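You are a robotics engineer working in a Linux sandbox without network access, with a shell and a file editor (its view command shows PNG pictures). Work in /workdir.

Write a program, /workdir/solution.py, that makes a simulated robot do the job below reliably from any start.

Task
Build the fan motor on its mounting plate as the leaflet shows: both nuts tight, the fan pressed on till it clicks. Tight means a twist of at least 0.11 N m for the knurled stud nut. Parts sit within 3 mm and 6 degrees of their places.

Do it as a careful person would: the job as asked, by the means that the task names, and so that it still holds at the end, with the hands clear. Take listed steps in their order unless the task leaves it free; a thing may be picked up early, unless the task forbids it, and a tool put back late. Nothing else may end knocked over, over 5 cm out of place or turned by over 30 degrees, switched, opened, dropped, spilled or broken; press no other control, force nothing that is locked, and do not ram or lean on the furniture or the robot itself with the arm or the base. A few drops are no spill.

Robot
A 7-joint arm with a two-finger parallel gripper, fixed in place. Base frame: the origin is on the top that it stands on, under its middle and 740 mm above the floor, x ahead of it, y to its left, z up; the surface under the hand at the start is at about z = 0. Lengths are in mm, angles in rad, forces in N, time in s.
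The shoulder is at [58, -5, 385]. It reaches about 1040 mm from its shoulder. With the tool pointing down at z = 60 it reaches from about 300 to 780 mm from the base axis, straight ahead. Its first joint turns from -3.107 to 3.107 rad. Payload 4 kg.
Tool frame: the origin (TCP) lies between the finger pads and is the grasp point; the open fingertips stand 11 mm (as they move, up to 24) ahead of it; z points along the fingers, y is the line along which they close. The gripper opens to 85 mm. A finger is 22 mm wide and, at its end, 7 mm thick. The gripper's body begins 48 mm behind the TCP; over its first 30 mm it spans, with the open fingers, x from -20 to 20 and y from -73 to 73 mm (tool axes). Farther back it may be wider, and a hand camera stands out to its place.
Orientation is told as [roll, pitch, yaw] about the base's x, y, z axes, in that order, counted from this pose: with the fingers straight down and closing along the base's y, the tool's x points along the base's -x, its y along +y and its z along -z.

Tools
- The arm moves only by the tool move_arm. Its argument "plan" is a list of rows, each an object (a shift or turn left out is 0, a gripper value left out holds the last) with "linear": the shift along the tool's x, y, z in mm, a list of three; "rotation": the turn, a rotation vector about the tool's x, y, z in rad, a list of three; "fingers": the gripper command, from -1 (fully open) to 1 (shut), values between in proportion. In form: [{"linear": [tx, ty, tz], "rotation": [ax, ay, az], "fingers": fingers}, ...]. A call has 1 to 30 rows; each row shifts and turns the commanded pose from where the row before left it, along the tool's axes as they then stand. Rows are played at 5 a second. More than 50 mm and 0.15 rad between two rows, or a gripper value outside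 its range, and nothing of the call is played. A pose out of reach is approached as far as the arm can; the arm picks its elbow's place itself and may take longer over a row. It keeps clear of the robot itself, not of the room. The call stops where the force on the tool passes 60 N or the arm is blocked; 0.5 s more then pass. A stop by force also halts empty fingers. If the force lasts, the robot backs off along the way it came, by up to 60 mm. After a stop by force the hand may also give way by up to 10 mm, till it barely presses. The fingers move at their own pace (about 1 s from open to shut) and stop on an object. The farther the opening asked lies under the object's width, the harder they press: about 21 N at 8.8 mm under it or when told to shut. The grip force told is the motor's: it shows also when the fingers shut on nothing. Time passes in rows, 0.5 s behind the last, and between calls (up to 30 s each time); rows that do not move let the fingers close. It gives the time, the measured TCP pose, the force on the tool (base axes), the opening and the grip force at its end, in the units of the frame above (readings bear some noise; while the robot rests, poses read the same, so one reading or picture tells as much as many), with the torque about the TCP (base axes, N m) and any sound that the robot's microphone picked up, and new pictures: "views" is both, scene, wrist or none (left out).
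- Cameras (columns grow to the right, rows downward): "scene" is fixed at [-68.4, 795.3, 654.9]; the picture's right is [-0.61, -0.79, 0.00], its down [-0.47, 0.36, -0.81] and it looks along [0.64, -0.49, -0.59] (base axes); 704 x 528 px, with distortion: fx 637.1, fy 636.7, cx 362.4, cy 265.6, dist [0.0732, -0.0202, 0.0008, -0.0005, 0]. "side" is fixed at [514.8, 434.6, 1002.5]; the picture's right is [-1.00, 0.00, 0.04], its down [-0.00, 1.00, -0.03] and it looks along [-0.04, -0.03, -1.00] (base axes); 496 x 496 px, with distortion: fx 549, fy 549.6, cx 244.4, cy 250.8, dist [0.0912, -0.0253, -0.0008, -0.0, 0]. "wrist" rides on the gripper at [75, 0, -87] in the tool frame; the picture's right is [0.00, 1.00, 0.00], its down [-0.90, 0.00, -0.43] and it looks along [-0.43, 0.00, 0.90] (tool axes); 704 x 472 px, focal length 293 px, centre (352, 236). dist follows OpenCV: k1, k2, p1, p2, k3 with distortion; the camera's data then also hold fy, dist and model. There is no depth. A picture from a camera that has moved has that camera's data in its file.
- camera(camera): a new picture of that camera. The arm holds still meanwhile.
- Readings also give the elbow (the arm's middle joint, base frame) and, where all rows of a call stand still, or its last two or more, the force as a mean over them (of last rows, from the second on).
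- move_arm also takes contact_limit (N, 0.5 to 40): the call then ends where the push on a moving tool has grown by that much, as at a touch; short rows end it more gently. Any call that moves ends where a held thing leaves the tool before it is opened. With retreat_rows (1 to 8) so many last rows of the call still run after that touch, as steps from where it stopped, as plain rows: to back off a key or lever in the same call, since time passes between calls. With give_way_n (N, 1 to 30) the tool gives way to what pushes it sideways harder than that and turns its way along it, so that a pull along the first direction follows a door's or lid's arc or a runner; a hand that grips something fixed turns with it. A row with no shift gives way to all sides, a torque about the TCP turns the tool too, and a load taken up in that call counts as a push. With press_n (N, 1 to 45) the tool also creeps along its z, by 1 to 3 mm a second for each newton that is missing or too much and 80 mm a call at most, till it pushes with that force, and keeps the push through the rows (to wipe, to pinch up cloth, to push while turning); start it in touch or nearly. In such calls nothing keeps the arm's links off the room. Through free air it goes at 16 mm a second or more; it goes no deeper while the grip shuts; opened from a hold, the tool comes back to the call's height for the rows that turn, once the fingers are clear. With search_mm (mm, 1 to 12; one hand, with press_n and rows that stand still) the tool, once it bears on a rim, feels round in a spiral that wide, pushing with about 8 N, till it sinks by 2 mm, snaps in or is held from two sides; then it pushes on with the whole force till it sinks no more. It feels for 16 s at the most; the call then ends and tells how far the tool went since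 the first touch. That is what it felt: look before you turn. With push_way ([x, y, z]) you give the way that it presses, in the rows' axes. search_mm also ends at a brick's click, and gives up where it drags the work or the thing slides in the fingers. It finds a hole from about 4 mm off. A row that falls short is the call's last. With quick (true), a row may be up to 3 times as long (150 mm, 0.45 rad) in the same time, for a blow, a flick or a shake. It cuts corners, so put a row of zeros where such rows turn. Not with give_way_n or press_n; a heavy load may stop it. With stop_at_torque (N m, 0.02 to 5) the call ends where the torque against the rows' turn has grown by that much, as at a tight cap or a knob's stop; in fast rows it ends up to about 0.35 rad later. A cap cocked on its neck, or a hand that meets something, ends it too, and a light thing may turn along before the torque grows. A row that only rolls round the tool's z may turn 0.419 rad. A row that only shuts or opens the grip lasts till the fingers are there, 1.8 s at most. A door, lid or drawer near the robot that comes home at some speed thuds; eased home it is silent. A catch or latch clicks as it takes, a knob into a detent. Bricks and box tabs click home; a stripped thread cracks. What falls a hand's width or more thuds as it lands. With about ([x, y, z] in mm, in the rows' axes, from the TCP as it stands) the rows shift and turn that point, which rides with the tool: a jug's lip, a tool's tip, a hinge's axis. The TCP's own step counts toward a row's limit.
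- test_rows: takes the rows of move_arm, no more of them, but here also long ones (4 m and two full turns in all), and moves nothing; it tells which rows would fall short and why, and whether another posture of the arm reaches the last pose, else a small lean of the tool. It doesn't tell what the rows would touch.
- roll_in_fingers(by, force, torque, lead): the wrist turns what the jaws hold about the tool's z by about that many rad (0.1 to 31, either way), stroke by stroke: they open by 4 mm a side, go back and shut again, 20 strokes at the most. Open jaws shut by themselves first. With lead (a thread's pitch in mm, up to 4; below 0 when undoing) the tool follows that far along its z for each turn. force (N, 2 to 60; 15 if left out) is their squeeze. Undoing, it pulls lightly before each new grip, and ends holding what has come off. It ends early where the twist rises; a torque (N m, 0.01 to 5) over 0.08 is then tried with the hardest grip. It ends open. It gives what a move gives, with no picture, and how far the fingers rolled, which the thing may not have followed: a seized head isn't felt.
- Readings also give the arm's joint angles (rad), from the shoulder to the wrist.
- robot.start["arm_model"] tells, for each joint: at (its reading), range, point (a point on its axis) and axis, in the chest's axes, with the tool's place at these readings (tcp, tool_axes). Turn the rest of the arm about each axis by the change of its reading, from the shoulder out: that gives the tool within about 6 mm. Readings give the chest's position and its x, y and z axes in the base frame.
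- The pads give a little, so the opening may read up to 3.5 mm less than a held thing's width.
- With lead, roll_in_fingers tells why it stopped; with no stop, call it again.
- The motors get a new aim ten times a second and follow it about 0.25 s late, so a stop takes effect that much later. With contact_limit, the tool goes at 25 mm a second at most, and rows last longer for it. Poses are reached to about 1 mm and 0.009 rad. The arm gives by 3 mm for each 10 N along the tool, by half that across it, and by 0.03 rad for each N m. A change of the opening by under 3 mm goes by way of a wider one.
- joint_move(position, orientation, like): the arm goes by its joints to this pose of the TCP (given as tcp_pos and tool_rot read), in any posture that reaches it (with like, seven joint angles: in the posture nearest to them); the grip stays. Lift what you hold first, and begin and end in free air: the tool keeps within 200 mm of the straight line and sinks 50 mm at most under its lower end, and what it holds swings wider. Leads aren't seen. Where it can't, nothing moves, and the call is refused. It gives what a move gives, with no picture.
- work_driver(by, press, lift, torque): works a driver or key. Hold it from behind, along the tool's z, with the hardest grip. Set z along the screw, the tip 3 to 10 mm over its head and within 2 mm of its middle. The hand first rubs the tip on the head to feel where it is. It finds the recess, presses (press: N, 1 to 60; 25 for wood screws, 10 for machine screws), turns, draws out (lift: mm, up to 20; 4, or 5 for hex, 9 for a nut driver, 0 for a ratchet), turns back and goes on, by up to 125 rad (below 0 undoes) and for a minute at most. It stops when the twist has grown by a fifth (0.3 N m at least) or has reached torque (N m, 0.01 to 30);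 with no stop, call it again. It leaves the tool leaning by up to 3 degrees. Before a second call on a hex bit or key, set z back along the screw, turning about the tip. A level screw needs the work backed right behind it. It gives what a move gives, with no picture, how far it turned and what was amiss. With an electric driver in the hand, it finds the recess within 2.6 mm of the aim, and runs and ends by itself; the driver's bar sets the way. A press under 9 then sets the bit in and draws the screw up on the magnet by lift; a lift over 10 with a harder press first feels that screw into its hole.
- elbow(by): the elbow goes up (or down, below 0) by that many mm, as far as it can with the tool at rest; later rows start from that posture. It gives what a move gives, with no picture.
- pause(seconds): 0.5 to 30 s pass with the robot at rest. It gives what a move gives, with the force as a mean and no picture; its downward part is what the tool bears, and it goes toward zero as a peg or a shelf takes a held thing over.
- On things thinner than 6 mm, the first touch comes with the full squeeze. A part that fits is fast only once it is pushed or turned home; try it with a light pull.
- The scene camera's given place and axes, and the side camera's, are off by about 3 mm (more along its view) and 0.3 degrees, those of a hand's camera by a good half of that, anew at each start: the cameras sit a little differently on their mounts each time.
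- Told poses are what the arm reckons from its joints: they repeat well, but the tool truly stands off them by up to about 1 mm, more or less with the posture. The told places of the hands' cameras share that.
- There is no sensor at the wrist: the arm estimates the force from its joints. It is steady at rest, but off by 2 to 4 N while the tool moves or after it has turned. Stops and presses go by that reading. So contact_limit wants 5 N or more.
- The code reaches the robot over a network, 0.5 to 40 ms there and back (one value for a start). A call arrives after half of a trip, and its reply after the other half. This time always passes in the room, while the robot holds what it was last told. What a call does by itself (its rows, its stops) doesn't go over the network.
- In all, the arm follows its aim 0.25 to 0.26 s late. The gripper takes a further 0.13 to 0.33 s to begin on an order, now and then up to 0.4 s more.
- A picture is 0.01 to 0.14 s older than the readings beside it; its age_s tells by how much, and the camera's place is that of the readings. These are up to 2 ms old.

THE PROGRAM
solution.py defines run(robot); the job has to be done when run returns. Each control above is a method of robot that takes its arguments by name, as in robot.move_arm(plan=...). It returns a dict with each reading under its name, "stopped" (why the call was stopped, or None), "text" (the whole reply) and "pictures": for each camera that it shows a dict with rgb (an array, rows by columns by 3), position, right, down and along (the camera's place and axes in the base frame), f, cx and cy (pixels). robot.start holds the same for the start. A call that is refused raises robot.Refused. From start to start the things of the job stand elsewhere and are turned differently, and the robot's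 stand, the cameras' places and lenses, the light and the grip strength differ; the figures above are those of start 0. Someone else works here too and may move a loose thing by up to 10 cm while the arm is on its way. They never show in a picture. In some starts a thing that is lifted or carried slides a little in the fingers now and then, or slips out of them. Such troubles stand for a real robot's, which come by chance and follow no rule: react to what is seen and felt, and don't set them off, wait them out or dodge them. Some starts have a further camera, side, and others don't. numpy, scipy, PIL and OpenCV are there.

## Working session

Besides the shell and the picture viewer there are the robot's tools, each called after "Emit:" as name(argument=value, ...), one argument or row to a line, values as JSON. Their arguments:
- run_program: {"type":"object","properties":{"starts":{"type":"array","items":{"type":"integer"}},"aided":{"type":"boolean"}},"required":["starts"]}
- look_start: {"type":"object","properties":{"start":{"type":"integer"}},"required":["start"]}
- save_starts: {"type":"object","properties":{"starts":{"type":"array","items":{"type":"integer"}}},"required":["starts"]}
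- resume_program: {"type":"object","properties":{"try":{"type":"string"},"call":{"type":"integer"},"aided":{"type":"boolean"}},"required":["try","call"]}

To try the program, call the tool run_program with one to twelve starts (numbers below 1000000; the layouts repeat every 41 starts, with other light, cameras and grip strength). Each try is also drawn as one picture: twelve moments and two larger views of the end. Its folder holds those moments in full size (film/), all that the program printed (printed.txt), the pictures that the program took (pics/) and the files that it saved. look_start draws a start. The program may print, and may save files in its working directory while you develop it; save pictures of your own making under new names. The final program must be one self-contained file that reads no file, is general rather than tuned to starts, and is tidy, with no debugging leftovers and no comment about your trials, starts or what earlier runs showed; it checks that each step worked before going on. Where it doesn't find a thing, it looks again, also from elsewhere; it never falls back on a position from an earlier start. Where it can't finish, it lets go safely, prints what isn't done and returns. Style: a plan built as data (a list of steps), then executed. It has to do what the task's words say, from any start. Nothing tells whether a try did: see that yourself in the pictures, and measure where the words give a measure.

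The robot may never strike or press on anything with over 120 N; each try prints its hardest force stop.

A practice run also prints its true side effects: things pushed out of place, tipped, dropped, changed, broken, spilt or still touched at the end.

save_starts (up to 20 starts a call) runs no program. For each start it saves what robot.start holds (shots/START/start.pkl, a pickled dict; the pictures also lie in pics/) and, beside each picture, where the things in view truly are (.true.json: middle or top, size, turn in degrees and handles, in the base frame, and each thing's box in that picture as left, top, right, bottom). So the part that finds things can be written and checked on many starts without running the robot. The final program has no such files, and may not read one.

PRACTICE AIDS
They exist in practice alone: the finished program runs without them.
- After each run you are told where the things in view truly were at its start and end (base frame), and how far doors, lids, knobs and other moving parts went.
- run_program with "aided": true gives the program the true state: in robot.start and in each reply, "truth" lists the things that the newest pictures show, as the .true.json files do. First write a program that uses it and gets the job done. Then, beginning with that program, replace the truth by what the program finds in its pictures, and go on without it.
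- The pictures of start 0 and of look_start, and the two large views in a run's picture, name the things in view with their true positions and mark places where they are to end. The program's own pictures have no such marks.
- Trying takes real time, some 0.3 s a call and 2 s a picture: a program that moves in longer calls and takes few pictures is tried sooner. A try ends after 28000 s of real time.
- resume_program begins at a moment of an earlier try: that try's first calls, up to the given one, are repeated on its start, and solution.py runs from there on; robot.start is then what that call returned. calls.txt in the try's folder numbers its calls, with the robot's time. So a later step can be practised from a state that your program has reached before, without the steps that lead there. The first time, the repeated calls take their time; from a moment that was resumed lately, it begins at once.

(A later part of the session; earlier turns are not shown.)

Emit:
run_program(
  starts=[71,74,76,79,80,81],
  aided=true,
)

```text
start 71: the program ran to its end; ended at 608 s after 429 calls; force stops 0; side effects: motor nut is still touched; picture: runs/040_start71/film.png
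truly, at the start (base frame, mm): bearing bracket middle [737.0, 380.0, 19.0], turned 172.0 degrees; bearing bracket middle [634.0, 393.0, 19.0], turned 172.0 degrees; stud spacer middle [302.0, 283.0, 15.0], turned 179.0 degrees; stud spacer middle [260.0, 284.0, 15.0], turned 179.0 degrees; stud spacer middle [303.0, 330.0, 15.0], turned 179.0 degrees; stud spacer middle [261.0, 331.0, 15.0], turned 179.0 degrees; laminated motor frame middle [723.0, 291.0, 17.0], turned 172.0 degrees; field coil middle [624.0, 303.0, 24.0], turned 178.0 degrees; rotor middle [167.0, 396.0, 63.0], turned 179.0 degrees; knurled stud nut middle [295.0, 391.0, 14.0], turned 179.0 degrees; knurled stud nut middle [243.0, 392.0, 14.0], turned 179.0 degrees; fan middle [172.0, 307.0, 21.0], turned 179.0 degrees; motor leaflet middle [455.0, 65.0, 133.0], turned 169.0 degrees; motor mounting plate middle [440.0, 320.0, 52.0], turned 180.0 degrees; core board middle [678.0, 331.0, 8.0], turned 172.0 degrees; rotor board middle [223.0, 340.0, 12.0], turned 179.0 degrees
truly, at the end (base frame, mm): bearing bracket middle [440.0, 304.0, 84.0], turned 180.0 degrees; bearing bracket middle [441.0, 304.0, 30.0], turned -180.0 degrees; stud spacer middle [412.0, 304.0, 41.0], turned -94.0 degrees; stud spacer middle [411.0, 304.0, 73.0], turned 178.0 degrees; stud spacer middle [469.0, 304.0, 41.0], turned -22.0 degrees; stud spacer middle [469.0, 304.0, 73.0], turned 170.0 degrees; laminated motor frame middle [440.0, 320.0, 57.0], turned 180.0 degrees; field coil middle [440.0, 346.0, 57.0], turned 180.0 degrees; rotor middle [440.0, 304.0, 73.0], turned 173.0 degrees; knurled stud nut middle [439.0, 460.0, 145.0], turned -178.0 degrees; knurled stud nut middle [242.0, 392.0, 14.0], turned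 179.0 degrees; fan middle [172.0, 307.0, 21.0], turned 179.0 degrees; motor mounting plate middle [440.0, 320.0, 52.0], turned 180.0 degrees; rotor board middle [223.0, 340.0, 12.0], turned 179.0 degrees; core board middle [678.0, 331.0, 8.0], turned 172.0 degrees; motor leaflet middle [455.0, 65.0, 133.0], turned 169.0 degrees
e 1414, in _epick
    if part is NUT and rng.random()<_FLIP: return self.turn_over()
                                                  ~~~~~~~~~~~~~~^^
  File "solution.py", line 1365, in g
    r=f(self,*a,**k)
  File "solution.py", line 1276, in turn_over
    self.set_down([ON_SIDE], fall=10)
    ~~~~~~~~~~~~~^^^^^^^^^^^^^^^^^^^^
  File "solution.py", line 1364, in g
    if before: before(self,*a)
               ~~~~~~^^^^^^^^^
TypeError: <lambda>() takes 1 positional argument but 2 were given

start 74: the program ran to its end; ended at 573 s after 375 calls; force stops 0; side effects: motor nut on the floor; picture: runs/040_start74/film.png
truly, at the start (base frame, mm): bearing bracket middle [698.0, 351.0, 19.0], turned 173.0 degrees; bearing bracket middle [594.0, 364.0, 19.0], turned 173.0 degrees; stud spacer middle [306.0, 296.0, 15.0], turned -174.0 degrees; stud spacer middle [264.0, 292.0, 15.0], turned -174.0 degrees; stud spacer middle [301.0, 343.0, 15.0], turned -174.0 degrees; stud spacer middle [259.0, 338.0, 15.0], turned -174.0 degrees; laminated motor frame middle [685.0, 262.0, 17.0], turned 173.0 degrees; field coil middle [585.0, 273.0, 24.0], turned 179.0 degrees; rotor middle [157.0, 390.0, 63.0], turned -174.0 degrees; knurled stud nut middle [284.0, 402.0, 14.0], turned -174.0 degrees; knurled stud nut middle [233.0, 396.0, 14.0], turned -174.0 degrees; fan middle [174.0, 303.0, 21.0], turned -174.0 degrees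; motor leaflet middle [449.0, 86.0, 133.0], turned 179.0 degrees
truly, at the end (base frame, mm): bearing bracket middle [440.0, 304.0, 84.0], turned -180.0 degrees; bearing bracket middle [440.0, 304.0, 30.0], turned 180.0 degrees; stud spacer middle [469.0, 304.0, 41.0], turned -174.0 degrees; stud spacer middle [469.0, 304.0, 73.0], turned -174.0 degrees; stud spacer middle [411.0, 304.0, 41.0], turned -174.0 degrees; stud spacer middle [412.0, 304.0, 73.0], turned -174.0 degrees; laminated motor frame middle [440.0, 320.0, 57.0], turned -180.0 degrees; field coil middle [440.0, 346.0, 57.0], turned -180.0 degrees; rotor middle [440.0, 304.0, 73.0], turned -174.0 degrees; knurled stud nut middle [-286.0, 1084.0, -732.0], turned -3.0 degrees; knurled stud nut middle [469.0, 304.0, 99.0], turned -173.0 degrees; fan middle [174.0, 303.0, 21.0], turned -174.0 degrees; motor mounting plate middle [440.0, 320.0, 52.0], turned -180.0 degrees; rotor board middle [220.0, 342.0, 12.0], turned -174.0 degrees; core board middle [639.0, 302.0, 8.0], turned 173.0 degrees; motor leaflet middle [444.0, 45.0, 133.0], turned -179.0 degrees
Stopped, as no nut is to be seen where the hand can take it. Not done: mount the second nut, tighten the second nut.

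start 76: the program ran to its end; ended at 553 s after 383 calls; force stops 0; side effects: motor nut is still touched; picture: runs/040_start76/film.png
truly, at the start (base frame, mm): bearing bracket middle [729.0, 371.0, 19.0], turned -174.0 degrees; bearing bracket middle [626.0, 360.0, 19.0], turned -174.0 degrees; stud spacer middle [358.0, 303.0, 15.0], turned -173.0 degrees; stud spacer middle [317.0, 298.0, 15.0], turned -173.0 degrees; stud spacer middle [352.0, 349.0, 15.0], turned -173.0 degrees; stud spacer middle [311.0, 344.0, 15.0], turned -173.0 degrees; laminated motor frame middle [737.0, 282.0, 17.0], turned -174.0 degrees; field coil middle [638.0, 270.0, 24.0], turned -168.0 degrees; rotor middle [208.0, 394.0, 63.0], turned -173.0 degrees; knurled stud nut middle [335.0, 408.0, 14.0], turned -173.0 degrees; knurled stud nut middle [283.0, 401.0, 14.0], turned -173.0 degrees; fan middle [226.0, 307.0, 21.0], turned -173.0 degrees; rotor board middle [272.0, 347.0, 12.0], turned -173.0 degrees
truly, at the end (base frame, mm): bearing bracket middle [490.0, 304.0, 84.0], turned 180.0 degrees; bearing bracket middle [491.0, 304.0, 30.0], turned -179.0 degrees; stud spacer middle [519.0, 304.0, 41.0], turned -172.0 degrees; stud spacer middle [520.0, 303.0, 73.0], turned -172.0 degrees; stud spacer middle [461.0, 304.0, 41.0], turned 99.0 degrees; stud spacer middle [461.0, 304.0, 73.0], turned -172.0 degrees; laminated motor frame middle [490.0, 319.0, 57.0], turned 180.0 degrees; field coil middle [491.0, 346.0, 57.0], turned -180.0 degrees; rotor middle [490.0, 304.0, 73.0], turned -173.0 degrees; knurled stud nut middle [489.0, 459.0, 149.0], turned -173.0 degrees; knurled stud nut middle [283.0, 401.0, 14.0], turned -173.0 degrees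; fan middle [226.0, 307.0, 21.0], turned -173.0 degrees; motor mounting plate middle [490.0, 320.0, 52.0], turned -180.0 degrees; rotor board middle [272.0, 347.0, 12.0], turned -173.0 degrees; core board middle [684.0, 310.0, 8.0], turned -174.0 degrees; motor leaflet middle [462.0, 76.0, 133.0], turned 178.0 degrees
e 1414, in _epick
    if part is NUT and rng.random()<_FLIP: return self.turn_over()
                                                  ~~~~~~~~~~~~~~^^
  File "solution.py", line 1365, in g
    r=f(self,*a,**k)
  File "solution.py", line 1276, in turn_over
    self.set_down([ON_SIDE], fall=10)
    ~~~~~~~~~~~~~^^^^^^^^^^^^^^^^^^^^
  File "solution.py", line 1364, in g
    if before: before(self,*a)
               ~~~~~~^^^^^^^^^
TypeError: <lambda>() takes 1 positional argument but 2 were given

start 79: the program ran to its end; ended at 565 s after 398 calls; force stops 0; side effects: motor nut is still touched; picture: runs/040_start79/film.png
truly, at the start (base frame, mm): bearing bracket middle [707.0, 382.0, 19.0], turned -166.0 degrees; bearing bracket middle [606.0, 357.0, 19.0], turned -166.0 degrees; stud spacer middle [306.0, 274.0, 15.0], turned -178.0 degrees; stud spacer middle [264.0, 273.0, 15.0], turned -178.0 degrees; stud spacer middle [304.0, 321.0, 15.0], turned -178.0 degrees; stud spacer middle [262.0, 320.0, 15.0], turned -178.0 degrees; laminated motor frame middle [727.0, 294.0, 17.0], turned -166.0 degrees; field coil middle [630.0, 269.0, 24.0], turned -160.0 degrees; rotor middle [164.0, 378.0, 63.0], turned -178.0 degrees; knurled stud nut middle [292.0, 381.0, 14.0], turned -178.0 degrees; knurled stud nut middle [240.0, 379.0, 14.0], turned -178.0 degrees; fan middle [175.0, 291.0, 21.0], turned -178.0 degrees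; motor mounting plate middle [440.0, 320.0, 52.0], turned -180.0 degrees; motor leaflet middle [460.0, 64.0, 133.0], turned -174.0 degrees; core board middle [670.0, 315.0, 8.0], turned -166.0 degrees; rotor board middle [224.0, 326.0, 12.0], turned -178.0 degrees
truly, at the end (base frame, mm): bearing bracket middle [440.0, 304.0, 84.0], turned 180.0 degrees; bearing bracket middle [440.0, 304.0, 30.0], turned -180.0 degrees; stud spacer middle [410.0, 304.0, 41.0], turned -169.0 degrees; stud spacer middle [411.0, 304.0, 73.0], turned -178.0 degrees; stud spacer middle [469.0, 304.0, 41.0], turned 118.0 degrees; stud spacer middle [469.0, 304.0, 73.0], turned -22.0 degrees; laminated motor frame middle [440.0, 320.0, 57.0], turned -180.0 degrees; field coil middle [440.0, 346.0, 57.0], turned 180.0 degrees; rotor middle [440.0, 304.0, 73.0], turned -178.0 degrees; knurled stud nut middle [439.0, 460.0, 148.0], turned -178.0 degrees; knurled stud nut middle [240.0, 379.0, 14.0], turned -178.0 degrees; fan middle [175.0, 291.0, 21.0], turned -178.0 degrees; motor mounting plate middle [440.0, 320.0, 52.0], turned -180.0 degrees; rotor board middle [224.0, 326.0, 12.0], turned -178.0 degrees; core board middle [670.0, 315.0, 8.0], turned -166.0 degrees; motor leaflet middle [460.0, 64.0, 133.0], turned -174.0 degrees
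e 1414, in _epick
    if part is NUT and rng.random()<_FLIP: return self.turn_over()
                                                  ~~~~~~~~~~~~~~^^
  File "solution.py", line 1365, in g
    r=f(self,*a,**k)
  File "solution.py", line 1276, in turn_over
    self.set_down([ON_SIDE], fall=10)
    ~~~~~~~~~~~~~^^^^^^^^^^^^^^^^^^^^
  File "solution.py", line 1364, in g
    if before: before(self,*a)
               ~~~~~~^^^^^^^^^
TypeError: <lambda>() takes 1 positional argument but 2 were given

start 80: the program ran to its end; ended at 701 s after 499 calls; force stops 0; side effects: motor nut is still touched; picture: runs/040_start80/film.png
truly, at the start (base frame, mm): bearing bracket middle [742.0, 380.0, 19.0], turned 169.0 degrees; bearing bracket middle [640.0, 400.0, 19.0], turned 169.0 degrees; stud spacer middle [335.0, 278.0, 15.0], turned -171.0 degrees; stud spacer middle [294.0, 272.0, 15.0], turned -171.0 degrees; stud spacer middle [328.0, 325.0, 15.0], turned -171.0 degrees; stud spacer middle [286.0, 318.0, 15.0], turned -171.0 degrees; laminated motor frame middle [722.0, 292.0, 17.0], turned 169.0 degrees; field coil middle [624.0, 311.0, 24.0], turned 175.0 degrees; rotor middle [182.0, 364.0, 63.0], turned -171.0 degrees; knurled stud nut middle [308.0, 382.0, 14.0], turned -171.0 degrees; knurled stud nut middle [257.0, 374.0, 14.0], turned -171.0 degrees; fan middle [203.0, 278.0, 21.0], turned -171.0 degrees; rotor board middle [247.0, 320.0, 12.0], turned -171.0 degrees; motor mounting plate middle [440.0, 320.0, 52.0], turned 180.0 degrees; motor leaflet middle [440.0, 89.0, 133.0], turned 179.0 degrees; core board middle [680.0, 335.0, 8.0], turned 169.0 degrees
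truly, at the end (base frame, mm): bearing bracket middle [440.0, 304.0, 84.0], turned -180.0 degrees; bearing bracket middle [440.0, 304.0, 30.0], turned -180.0 degrees; stud spacer middle [470.0, 304.0, 41.0], turned -25.0 degrees; stud spacer middle [470.0, 304.0, 73.0], turned -170.0 degrees; stud spacer middle [411.0, 304.0, 41.0], turned -170.0 degrees; stud spacer middle [411.0, 304.0, 73.0], turned 10.0 degrees; laminated motor frame middle [440.0, 320.0, 57.0], turned 180.0 degrees; field coil middle [441.0, 346.0, 57.0], turned -180.0 degrees; rotor middle [440.0, 304.0, 73.0], turned -169.0 degrees; knurled stud nut middle [469.0, 304.0, 99.0], turned -171.0 degrees; knurled stud nut middle [440.0, 458.0, 148.0], turned -170.0 degrees; fan middle [203.0, 278.0, 21.0], turned -171.0 degrees; motor mounting plate middle [440.0, 320.0, 52.0], turned -180.0 degrees; rotor board middle [247.0, 320.0, 12.0], turned -171.0 degrees; core board middle [680.0, 335.0, 8.0], turned 169.0 degrees; motor leaflet middle [440.0, 89.0, 133.0], turned 179.0 degrees
e 1414, in _epick
    if part is NUT and rng.random()<_FLIP: return self.turn_over()
                                                  ~~~~~~~~~~~~~~^^
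  File "solution.py", line 1365, in g
    r=f(self,*a,**k)
  File "solution.py", line 1276, in turn_over
    self.set_down([ON_SIDE], fall=10)
    ~~~~~~~~~~~~~^^^^^^^^^^^^^^^^^^^^
  File "solution.py", line 1364, in g
    if before: before(self,*a)
               ~~~~~~^^^^^^^^^
TypeError: <lambda>() takes 1 positional argument but 2 were given

start 81: the program ran to its end; ended at 455 s after 329 calls; force stops 0; side effects: motor nut is still touched; picture: runs/040_start81/film.png
truly, at the start (base frame, mm): bearing bracket middle [749.0, 368.0, 19.0], turned 160.0 degrees; bearing bracket middle [651.0, 404.0, 19.0], turned 160.0 degrees; stud spacer middle [310.0, 306.0, 15.0], turned -168.0 degrees; stud spacer middle [269.0, 298.0, 15.0], turned -168.0 degrees; stud spacer middle [300.0, 352.0, 15.0], turned -168.0 degrees; stud spacer middle [259.0, 344.0, 15.0], turned -168.0 degrees; laminated motor frame middle [716.0, 284.0, 17.0], turned 160.0 degrees; field coil middle [622.0, 318.0, 24.0], turned 166.0 degrees; rotor middle [152.0, 384.0, 63.0], turned -168.0 degrees; knurled stud nut middle [278.0, 409.0, 14.0], turned -168.0 degrees; knurled stud nut middle [227.0, 398.0, 14.0], turned -168.0 degrees; fan middle [178.0, 300.0, 21.0], turned -168.0 degrees; motor leaflet middle [436.0, 78.0, 133.0], turned -179.0 degrees; motor mounting plate middle [440.0, 320.0, 52.0], turned 180.0 degrees; core board middle [681.0, 333.0, 8.0], turned 160.0 degrees
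truly, at the end (base frame, mm): bearing bracket middle [440.0, 304.0, 84.0], turned 180.0 degrees; bearing bracket middle [440.0, 304.0, 30.0], turned 180.0 degrees; stud spacer middle [469.0, 304.0, 41.0], turned -179.0 degrees; stud spacer middle [470.0, 304.0, 73.0], turned -168.0 degrees; stud spacer middle [411.0, 304.0, 41.0], turned -168.0 degrees; stud spacer middle [411.0, 304.0, 73.0], turned -169.0 degrees; laminated motor frame middle [440.0, 320.0, 57.0], turned 180.0 degrees; field coil middle [441.0, 346.0, 57.0], turned 180.0 degrees; rotor middle [440.0, 304.0, 73.0], turned -168.0 degrees; knurled stud nut middle [438.0, 459.0, 148.0], turned -168.0 degrees; knurled stud nut middle [227.0, 398.0, 14.0], turned -168.0 degrees; fan middle [178.0, 300.0, 21.0], turned -168.0 degrees; motor mounting plate middle [440.0, 320.0, 52.0], turned 180.0 degrees; rotor board middle [220.0, 344.0, 12.0], turned -168.0 degrees; core board middle [681.0, 333.0, 8.0], turned 160.0 degrees; motor leaflet middle [436.0, 78.0, 133.0], turned -179.0 degrees
e 1414, in _epick
    if part is NUT and rng.random()<_FLIP: return self.turn_over()
                                                  ~~~~~~~~~~~~~~^^
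  File "solution.py", line 1365, in g
    r=f(self,*a,**k)
  File "solution.py", line 1276, in turn_over
    self.set_down([ON_SIDE], fall=10)
    ~~~~~~~~~~~~~^^^^^^^^^^^^^^^^^^^^
  File "solution.py", line 1364, in g
    if before: before(self,*a)
               ~~~~~~^^^^^^^^^
TypeError: <lambda>() takes 1 positional argument but 2 were given
```

```bash
cd /workdir && ls && cat mk.sh && cat hook.py && cat edge.py && cat esum.sh
```

```text
base0.py
base1.py
cal.pkl
cand.pkl
cand2.pkl
clean_028.py
dev.py
dev1.py
drop.py
drop2.py
drop3.py
drops.pkl
dsum.py
edge.py
esum.sh
exp_ax.py
exp_tw.py
exp_tw2.py
exp_tw3.py
exp_tw4.py
exp_tw5.py
exp_tw6.py
hook.py
job2.py
mk.sh
mont.py
old_e_job.py
pics
res1.py
res2.py
runs
shots
solution.py
src
src_024
src_026
src_028
start0
survey.py
t1.py
t10.py
t11.py
t12.py
t13.py
t14.py
t15.py
t16.py
t17.py
t18.py
t19.py
t2.py
t20.py
t21.py
t22.py
t23.py
t24.py
t25.py
t26.py
t27.py
t28.py
t29.py
t3.py
t30.py
t31.py
t32.py
t33.py
t34.py
t35.py
t36.py
t37.py
t38.py
t39.py
t4.py
t40.py
t41.py
t42.py
t43.py
t44.py
t45.py
t46.py
t5.py
t6.py
t7.py
t8.py
t9.py
tools.py
v
#!/bin/bash
cd /workdir; cat src/[a-z]_*.py "$@" > solution.py; python3 -c "import solution" && wc -l solution.py

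# ======== DEV HOOKS
import pickle as _pk, traceback as _tb
np.set_printoptions(precision=1, suppress=True, linewidth=200)
_SUM=[]; _LOG=[]; _TXT=[]; _S=dict(tag='survey',truth=None,line='')
def _p(*a): _TXT.append(' '.join(str(x) for x in a))
def _q(s): _S['line']+=' '+s
class _R:
    def __init__(s,r): s._r=r; s.start=r.start if 'scene' in r.start.get('pictures',{}) else dict(r.pause(seconds=0.5),pictures=r.camera(camera='scene')['pictures']); s.Refused=r.Refused; s.n=0
    def __getattr__(s,k):
        f=getattr(s._r,k)
        def g(**kw):
            r=f(**kw); s.n+=1
            if k=='camera':
                _S['truth']=r.get('truth'); a=_S['job'].arm; p=dict(r['pictures'][kw['camera']]); p.update(name=f"{_S['tag']}#{len(_LOG)}",tcp=a.tool.pos,R=a.tool.rot,truth=r.get('truth'),w=a.opening,e=a.mount_error,plate=_S['job'].bench.plate and vars(_S['job'].bench.plate),held=_S['job'].held and vars(_S['job'].held)); _LOG.append(p); _p(s.n,'pic',p['name'])
            elif 'tcp_pos' in r:
                ex=[x for x in r['text'].split('\n') if not x.startswith(('clock','tcp_pos','tool_rot','ft_force','torque','grip_width','finger_force','joint','elbow','chest','mean'))]
                _p(s.n,r['clock'],len(kw.get('plan',())),{k:v for k,v in kw.items() if k!='plan'} or '',r['tcp_pos'],r['tool_rot'],'e',np.array(r['tcp_pos'])+_S['job'].arm.bias[:3]-_S['job'].arm.aim.pos,'F',r['ft_force'],r['torque'],'w',r['grip_width'],r['finger_force'],'el',int(r['elbow'][2]),np.array(r['joint angles'])[[2,4,5,6]],ex or '')
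            return r
        return g
def _true(part,pose):
    n=part.name.split()[-1]; T=[t for t in _S['truth'] or [] if n in t['name'] and 'board' not in t['name']]
    if not T: return ''
    c=pose(part.shape.middle); t=min(T,key=lambda t:norm(c-t['centre'])); d=c-t['centre']
    return '(%.1f %.1f %.1f)'%tuple(d)
def _wrap(cls,name,after=None,before=None):
    f=getattr(cls,name)
    def g(self,*a,**k):
        if before: before(self,*a)
        r=f(self,*a,**k)
        if after: after(self,r,*a)
        return r
    setattr(cls,name,g)
_fit,_best=fit,best
def fit(*a,**k):
    m=_fit(*a,**k); _S['m']=m
    _S['sh']=a[1]; return m
def best(ms):
    _S['m']=m=_best(ms)
    if _S['tag'].endswith('tighten') and _S['sh'] is NUT.shape:
        T=[t['yaw'] for t in _S['truth'] or [] if 'nut' in t['name'] and norm(np.subtract(t['centre'],m.pose.pos))<15]
        _p('NUT',round(m.score,2),np.round(m.pose.pos,2).tolist(),T); _q('%.2f/%d'%(m.pose.pos[2],m.score*100)+''.join('/%d'%t for t in T))
    return m
_wrap(Bench,'settle',lambda j,r,*a:_S.update(m=r))
_wrap(Bench,'new_places',lambda j,r,v,part,g,*a:_p('NOTE',part.name,[(m.pos.astype(int).tolist(),round(np.degrees(m.tilt))) for m in r]))
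_wrap(Arm,'roll',lambda j,r,a,*x:a==JERK and _q('J%d'%r))
_wrap(Job,'turn_over',before=lambda j:_q('TURN'))
_wrap(Job,'check_thread',lambda j,*a:_q('z%.1f'%j.source.pos[2]))
_wrap(Arm,'search',lambda j,r:_q('SEARCH'))
_wrap(Job,'set_down',before=lambda j:_q('DOWN'))
_wrap(Job,'placing',lambda j,r,*a:r[1] and _q('short%.1f'%r[1]))
_wrap(Job,'__init__',lambda j,r,*a:_S.update(job=j))
def _start(j,step):
    _SUM.append(_S['line']); _S['tag']=f"{[s is step for s in PLAN[1:]].index(True)}{step.part.name.split()[-1]}_{step.action}"; _S['line']=f"{j.arm.reply['clock']:.0f} {_S['tag'].replace('_mount','')}"; _p('=====',_S['tag'])
for _n in ('mount','tighten','press'): _wrap(Job,_n,before=_start)
_wrap(Bench,'calibrate',lambda j,r,*a:_q(f"cal {_S['m'].score:.2f} {j.arm.mount_error[:3]} {_S['m'].pose.pos} bias {j.arm.bias[:3]} {j.arm.bias[3:]*1000}"))
_wrap(Bench,'approach',lambda j,r,part,*a:_q(f"A{_S['m'].score:.2f}"+(_true(part,_S['m'].pose)+('T%d'%np.degrees(r[0].tilt) if r[0].tilt>.01 else '') if r else 'X')))
_wrap(Job,'check_hold',lambda j,r,v:_q(f"H{_S['m'].score:.2f}"+_true(j.part,_S['m'].pose)+'s%.1f'%(j.held.pos[2]-_S['h'].pos[2])),lambda j,v:_S.update(h=j.held))
_wrap(Bench,'track_plate',lambda j,r,*v:_q(f"P{_S['m'].score:.2f}"+_true(PLATE,_S['m'].pose).rsplit(' ',1)[0]))
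_wrap(Job,'insert',lambda j,r,step:_q(f"F{int(bool(r))} "))
_wrap(Job,'is_seated',lambda j,r,step:_q(f"S{_S['m'].score:.2f} {_S['m'].pose.pos[2]-step.seat[2]:.1f}"))
_run=run
def run(robot):
    try: _run(_R(robot))
    except Failure as e: print('FAIL',e)
    except Exception: print(_tb.format_exc()[-500:])
    finally:
        _SUM.append(_S['line']); open('sum.txt','w').write('\n'.join(_SUM)+'\n'); _pk.dump(_LOG,open('log.pkl','wb')); open('trace.txt','w').write('\n'.join(_TXT))

_D=dict(done=set(),rng=None)
_pick=Job.pick
def _epick(self,part,*a,**k):
    _pick(self,part,*a,**k)
    arm,b=self.arm,self.bench
    if _D['rng'] is None: _D['rng']=np.random.default_rng([int(abs(x)*10) for x in arm.robot.start['tcp_pos']]+[_SEED])
    rng=_D['rng']
    if not is_small(part) or _S['tag'] in _D['done']: return
    _D['done'].add(_S['tag'])
    if part is NUT and rng.random()<_FLIP: return self.turn_over()
    if rng.random()>_PUT: return
    p=_LOG[0]; o=View(p,85,arm.mount_error,arm.cast)
    G=grid(b.plate.pos,240,1,BOARD); solid=ndimage.binary_fill_holes(ndimage.binary_closing(o.board[o.cells(G)],np.ones((9,9))))
    pl=PLATE.shape.holds(b.plate.inverse()(G)); d=ndimage.distance_transform_edt(~(solid|pl))
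    r=part.shape.size[0]/2; tip=rng.random()<0.7; want=rng.uniform(1,3) if tip else r+rng.uniform(1.5,4)
    C=G[abs(d-want)<.5]; tops=np.concatenate([b.tops(),b.loose_tops()])
    for c in rng.permutation(C)[:200]:
        t=hand([*c[:2],0],arm.tool.yaw); t=Pose(t.pos,arm.tool.rot); t=t+(np.array([*c[:2],15 if tip else 12])-(t@self.held).pos)
        if abs(c[1]-b.plate.pos[1])<90 and reachable(t) and headroom(t,30,tops)>0 and b.on_bench(c): break
    arm.go(t.at_height(arm.aim.pos[2])); arm.go(t+10*Z); arm.feel(t,5); arm.let_go(); _q('PUT%d%s'%(tip,c[:2].astype(int)))
    self.source=Pose(c)
    raise Setback('put')
Job.pick=_epick
Job.tighten=lambda s,step:None
_wrap(Bench,'approach',lambda j,r,*a:r and _q('g%d/%d/%.2f'%(r[1].grip.width,r[1].offset,np.pi-r[1].tool.tilt)))
_print=print
def print(*a):
    s=' '.join(map(str,a)); _q('<<'+s.split(':')[-1][:60]+'>>' if s.startswith('Setback') else s[:90])
    if not s.startswith('Setback'): _print(s[:130] if 'Error' not in s else s)
_SEED=2; _FLIP=.8; _PUT=.45
PLAN=PLAN[:-2]
for d in runs/$1_start*; do echo -n "== $d"; grep -E "${2:-spacer|nut}" $d/sum.txt | sed -E 's/^[0-9]+ //; s/ P0\.[5-9][0-9]\([-0-9. ]+/ /g; s/A0\.[0-9]+\([^)]*\) g1[36]\/0\/0.00 (PUT|TURN)/\1/; s/<< put.>>//; s/\([-0-9. ]+\)//g; s/it had to be put down for a better grip/regrip/; s/the fingers met something beside it/met/; s/ shortinf//g; s/ g1[36]\/0\/0.00//g; s/it had to be turned over/turned/; s/The motor is built.*/OK/; s/the fingers did not close on it as they should/noclose/; s/it slipped out of the fingers/slip/; s/ H0\.[4-9][0-9]s[-0-9.]+//g' | awk '{k=$1; $1=""; if(k!=p){printf "\n%s",k}; p=k; printf "%s |",$0}' | grep -vE "^[0-9a-z]+ A0\.[0-9]+ F1 \|$" | cut -c1-460; done
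```

```bash
cd /workdir && wc -l src/*.py && cat src/f_job.py
```

```text
  188 src/a_geometry.py
   91 src/b_parts.py
  219 src/c_vision.py
  218 src/d_arm.py
  312 src/e_bench.py
  307 src/f_job.py
 1335 total
# ---------------------------------------------------------------- the job

ATTEMPTS = 10
CLEAR = SHAFT_TOP + 14
STROKE, JERK = 1.56, 0.4
NUT_WIDTH = NUT.upright[0].width
NUT_GAP = NUT_WIDTH + 6
TIGHT = 0.115
FAN_PUSH = 35
CLICKS = {"click", "snap"}


def hold_on(part, grip, held):
    """Where a part sits in the tool's frame once the fingers have centred and squared it."""
    axis = held.rot[:, 2]
    across = unit(Y - axis * axis[1]) if is_round(part) and abs(axis[1]) < 0.7 else held.rot @ grip.rot[1]
    held = held.turned(turn(np.cross(across, Y), np.sign(across[1])) @ held.rot, grip.point)
    held = held + -held(grip.point)[1] * Y
    if part.reversible and axis[2] > 0:
        held = held.turned(held.rot @ turn(X, np.pi), part.shape.middle)
    return held


class Job:
    def __init__(self, robot):
        self.arm = Arm(robot)
        self.bench = Bench(self.arm)
        self.setbacks = Setback, robot.Refused
        self.part = self.grip = self.held = self.source = None
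        self.descents = 0

    def carry_out(self, step):
        self.source, self.bench.tried, self.bench.missed = None, [], []
        for attempt in range(ATTEMPTS):
            try:
                if attempt:
                    self.withdraw()
                return getattr(self, step.action)(step)
            except self.setbacks as setback:
                print(f"Setback with {step.what}: {setback}.")
        raise Failure("every attempt went wrong")

    def withdraw(self):
        if self.arm.loaded:
            self.arm.rise(CLEAR + norm(self.held.pos))
        else:
            self.arm.let_go()
        if self.arm.cramped:
            self.arm.unwind(self.bench.middle)

    def stand_clear(self):
        """Puts down what is still held and takes the hand away."""
        for _ in range(3):
            try:
                if self.arm.loaded:
                    self.set_down()
                self.arm.let_go()
                return self.arm.rise(260)
            except self.setbacks as setback:
                print(f"Setback in standing clear: {setback}.")

    def find(self, _):
        self.bench.survey()

    def mount(self, step):
        arm, bench = self.arm, self.bench
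        if arm.loaded and self.descents > 1:
            self.set_down()
        fell_home = self.source and not arm.loaded and bench.on_plate(arm.tool.pos) and self.is_seated(step)
        if not fell_home:
            if not arm.loaded:
                lost_at = self.source and 0.75 * self.source.pos + 0.25 * bench.plate.pos
                self.pick(step.part, bench.sightings(step.part, lost_at))
            felt = self.insert(step)
            if step.part is NUT:
                self.check_thread(step)
            elif not (felt or self.is_seated(step)):
                raise Setback("it does not sit on its place")
        bench.motor = Shape(*bench.motor.prisms, *step.part.shape.placed(Pose(step.seat)))

    def pick(self, part, places, wanted_slant=0.0):
        """Takes a part from the first of these places where it turns out to be."""
        arm, bench = self.arm, self.bench
        found = next(filter(None, (bench.approach(part, pose, wanted_slant) for pose in places)), None)
        if not found:
            raise Failure(f"no {part.name} is to be seen where the hand can take it")
        self.source, (tool, grip, _) = found
        bench.missed.append((tool, grip))
        arm.feel(tool, 5)
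        if arm.tool.pos[2] > tool.pos[2] + 2.5:
            if arm.tool(fingertip(arm.opening) * Z)[2] > self.source(part.shape.points)[:, 2].max() - 3:
                raise Setback("the fingers met something beside it")
            arm.move(arm.aim + 1.2 * Z)
        self.lift(part, grip)

    def lift(self, part, grip):
        """Shuts the fingers on the part that lies between them, and raises it."""
        arm = self.arm
        arm.grip(0)
        if abs(arm.opening - grip.width) > 2:
            raise Setback("the fingers did not close on it as they should")
        self.bench.missed.clear()
        self.part, self.grip, self.descents = part, grip, 0
        self.held = hold_on(part, grip, arm.tool.inverse() @ self.source)
        self.source, arm.loaded = arm.tool @ self.held, True
        arm.move(arm.aim + 25 * Z, pace=5)
        self.withdraw()

    def check_hold(self, view):
        """Sees how the held part sits in the fingers, in which it may have slid and swung."""
        part, gripped = self.part, view.tool @ self.held
        swings = 15 if self.grip is ROTOR.fallen[0] else 0 if is_round(part) else 3
        slides, matches = np.arange(-20 if part is ROTOR else -10, 8, 2.5), []
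        for swing, slide in product(0.04 * np.arange(-swings, swings + 1), slides):
            start = gripped.turned(turn(view.tool.rot[:, 1], swing) @ gripped.rot, self.grip.point) + slide * Z
            slack = [1.5 if swing else 0.15, 1, 5, 0, 0, 0.1 if part is FAN else 0.01 * bool(part.period)]
            score, pose = fit([view], part.shape, start, slack, heading=view.tool.yaw, reach=4)
            matches.append(Match(score - 0.15 * bool(swing), pose))
        score, pose = best(matches)
        if score > SEEN:
            self.held = view.tool.inverse() @ pose

    def placing(self, places, tops):
        """The best tool pose that has the held part at one of these poses, and how far short of it the hand stops."""
        arm, loose = self.arm, self.bench.loose_tops()
        tools = (place @ self.held.inverse() for place in places)
        options = [(tool, max(0, -headroom(tool, arm.opening, tops))) for tool in tools
                   if tool.tilt > 2.1 and reachable(tool)]
        options.sort(key=lambda option: option[1] + 3 * abs(wrist_yaw(option[0]) - self.bench.plate.yaw)
                     + 50 * (headroom(option[0], arm.opening, loose) < -option[1]))
        return next((option for option in options if arm.can_reach(option[0] + 100 * Z, option[0])), (None, np.inf))

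    def set_down(self, lies=(), fall=2.5):
        """Puts the held part on a bare stretch of table, upright or ready to be stood up, or else where it was."""
        arm, bench, part = self.arm, self.bench, self.part
        self.withdraw()
        goal = self.source @ self.held.inverse()
        lies = lies or [np.eye(3)] * (part is not ROTOR) + [self.source.rot] * bool(self.source.tilt > 0.8)
        for lie, spot in product(lies, bench.free_spots()):
            rots = [turn(Z, yaw) @ lie for yaw in np.arange(24) * np.pi / 12]
            places = [Pose(spot - rot @ part.shape.middle, rot).at_height(resting(part, rot, TABLE)) for rot in rots]
            tool, short = self.placing([p for p in places if p.tilt < 0.8 or bench.can_raise(part, p)], bench.tops())
            if short < fall:
                goal, self.source = tool, tool @ self.held
                break
        arm.go(goal.at_height(CLEAR + norm(self.held.pos)))
        arm.go(goal + 35 * Z)
        arm.feel(goal + -3 * Z, 3)
        arm.let_go()

    def insert(self, step):
        """Lowers the held part to its seat and lets go; tells whether it was felt to rest there."""
        arm, bench, part = self.arm, self.bench, step.part
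        seats = [bench.plate @ Pose(step.seat, turn(Z, yaw)) for yaw in np.arange(0, 6.28, part.period or np.pi / 18)]
        goal, short = self.placing(seats, bench.tops())
        if step.seat[2] + short > min(step.entries) - 4:
            self.set_down()
            raise Setback("it had to be put down for a better grip")
        seat = bench.plate.inverse() @ goal @ self.held

        def at(height):
            return bench.plate @ seat.at_height(height) @ self.held.inverse()

        top = max(*step.entries, STUD_TOP)
        arm.go(at(CLEAR))
        view = arm.look(at(top + 14))
        self.check_hold(view)
        if not bench.track_plate(view, [(part.shape, view.tool @ self.held)]):
            bench.find_plate()
            arm.go(at(CLEAR + 80))
            arm.go(at(CLEAR))
        arm.heard.clear()
        self.descents += 1
        for height in (top + 9, top + 6):
            arm.go(at(height))
        for entry in step.entries:
            arm.feel(at(entry + 3), 4)
            arm.move(at(entry - 4), pace=1)
            if arm.tool.pos[2] > at(entry - 1.7).pos[2]:
                arm.move(at(entry + 0.5), pace=5)
                arm.search()
                seat = seat + (bench.plate.inverse()((arm.tool @ self.held).pos) - seat.pos)
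                if seat.pos[2] > entry - 3:
                    raise Setback("it does not go onto its place")
                break
        if arm.aim.pos[2] > at(step.seat[2] + short + 4).pos[2]:
            arm.feel(at(step.seat[2] + short + 4), 4)
        arm.feel(at(step.seat[2] + (short if short > 3 else -4.5)), 1)
        gap = arm.tool.pos[2] - at(step.seat[2]).pos[2]
        if gap > short + 7:
            raise Setback("it stuck on its way down")
        arm.let_go()
        return abs(gap) < 2.5

    def is_seated(self, step):
        """Whether a picture shows the part on its seat."""
        bench, part = self.bench, step.part
        self.arm.rise()
        view = self.arm.look(above(bench.plate(step.seat) - 20 * X), OPEN)
        if not bench.track_plate(view, [(part.shape, bench.plate @ Pose(step.seat))]):
            bench.find_plate()
        seats = [bench.plate @ Pose(step.seat, turn(Z, yaw)) for yaw in np.arange(0, 1.26 if part is FAN else 0.1, 0.1)]
        score, pose = best(fit([view], part.shape, seat, [1, 1, 1, 0, 0, 0.05 * bool(part.period)],
                               [(bench.motor, bench.plate)]) for seat in seats)
        near = norm(pose.pos - seats[0].pos) < (8 if part is FAN else 4)
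        return near and score > (0.58 if is_small(part) else 0.45)

    def watch_nut(self, step):
        """Brings the open fingers round a nut, then yields its pose each time that a stroke may begin."""
        arm, bench = self.arm, self.bench

        def astride(nut, side):
            return hand(nut.pos + (3 + fingertip(NUT_WIDTH)) * Z, bench.plate.yaw - np.pi + side * STROKE / 2)

        nut = Pose(step.seat).at_height(NUT_START - 1)
        if not bench.track_plate(arm.look(astride(bench.plate @ nut, -1).at_height(TRAVEL), NUT_GAP)):
            bench.find_plate()
            raise Setback("the plate had to be found again")
        nut = bench.plate @ nut
        if arm.feel(astride(nut, -1), 5):
            raise Setback("the fingers met something beside it")
        while True:
            views = [arm.look(astride(nut, side)) for side in (-1, 1)]
            score, nut = best(fit(views, NUT.shape, nut + lift * Z, [2, 2, 2, 0, 0, 0], [(PLATE.shape, bench.plate)])
                              for lift in (1, -0.5, -2, -3.5))
            if score < 0.35:
                raise Setback("it is not to be seen on its stud")
            yield nut

    def check_thread(self, step):
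        """Takes a nut off again if it has dropped past the start of the thread, as it does when it is upside down."""
        self.source = next(self.watch_nut(step))
        if self.source.pos[2] - self.bench.plate.pos[2] < (NUT_START + NUT_SEAT) / 2:
            self.arm.feel(self.arm.aim + -4 * Z, 2)
            self.lift(NUT, NUT.upright[0])
            self.turn_over()
            raise Setback("it had to be turned over")
        self.arm.rise()

    def turn_over(self):
        """Lays the held nut on its side, and takes it up again from its other end."""
        bench, one_way_nut = self.bench, NUT._replace(reversible=False)
        self.set_down()
        self.pick(NUT, chain([self.source], bench.sightings(NUT, self.source.pos)), wanted_slant=abs(LEANS[-1]))
        axis = -self.held.rot[:, 2]
        side = unit(Z - axis * axis[2])
        self.part, self.held = one_way_nut, self.held.turned(np.c_[side, np.cross(axis, side), axis], NUT.shape.middle)
        self.set_down([ON_SIDE], fall=10)
        self.pick(one_way_nut, chain([self.source], bench.sightings(NUT, self.source.pos)))

    def run_down(self, watch):
        """Gives a nut whole turns till it is on its seat and has sunk no more for two of them."""
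        arm, heights = self.arm, []
        for nut in islice(watch, 14):
            heights.append(nut.pos[2] - self.bench.plate.pos[2] - NUT_SEAT)
            if len(heights) > 2 and heights[-3] - heights[-1] < 0.6 and heights[-1] < 2:
                return
            for stroke in range(4):
                if stroke:
                    arm.roll(-STROKE)
                arm.grip(0)
                arm.roll(STROKE)
                arm.grip(NUT_GAP)
        raise Failure("the nut does not run down its stud")

    def tighten(self, step):
        """Runs a nut down and draws it up in slow strokes of the hardest grip: the weaker that is, the more of them.

        Each begins with a jerk that feels the twist. As that reading is noisy, most of them must reach TIGHT.
        """
        arm, watch, felt = self.arm, self.watch_nut(step), []
        self.run_down(watch)
        while len(felt) < 30:
            arm.grip(0)
            strokes = max(6, 22 - arm.reply["finger_force"] / 2)
            felt.append(arm.roll(JERK, rows=2, stop_at_torque=TIGHT))
            arm.roll(STROKE - JERK, rows=120)
            arm.grip(NUT_GAP)
            if len(felt) >= strokes and np.mean(felt) > 0.5:
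                return arm.rise()
            next(watch)
        raise Failure("the nut does not come tight")

    def press(self, step):
        """Pushes on the fan's hub with shut fingers, unless it has clicked home under the hand that brought it."""
        arm = self.arm
        if not arm.heard & CLICKS and self.is_seated(step):
            home = hand(self.bench.plate(step.seat) + (FAN.shape.size[2] + fingertip(0)) * Z)
            arm.rise(home.pos[2] + 25)
            arm.go(home + 25 * Z, 0)
            arm.feel(home, 3)
            arm.move(home + -15 * Z, pace=1, contact_limit=FAN_PUSH)
            arm.go(home + 25 * Z)
        if not arm.heard & CLICKS:
            raise Setback("it has not clicked")


def run(robot):
    job, left = Job(robot), list(PLAN)
    try:
        while left:
            job.carry_out(left[0])
            left.pop(0)
        print("The motor is built: both nuts are tight and the fan has clicked on.")
    except Failure as failure:
        print(f"Stopped, as {failure}. Not done: {', '.join(f'{step.action} {step.what}' for step in left)}.")
    job.stand_clear()
```

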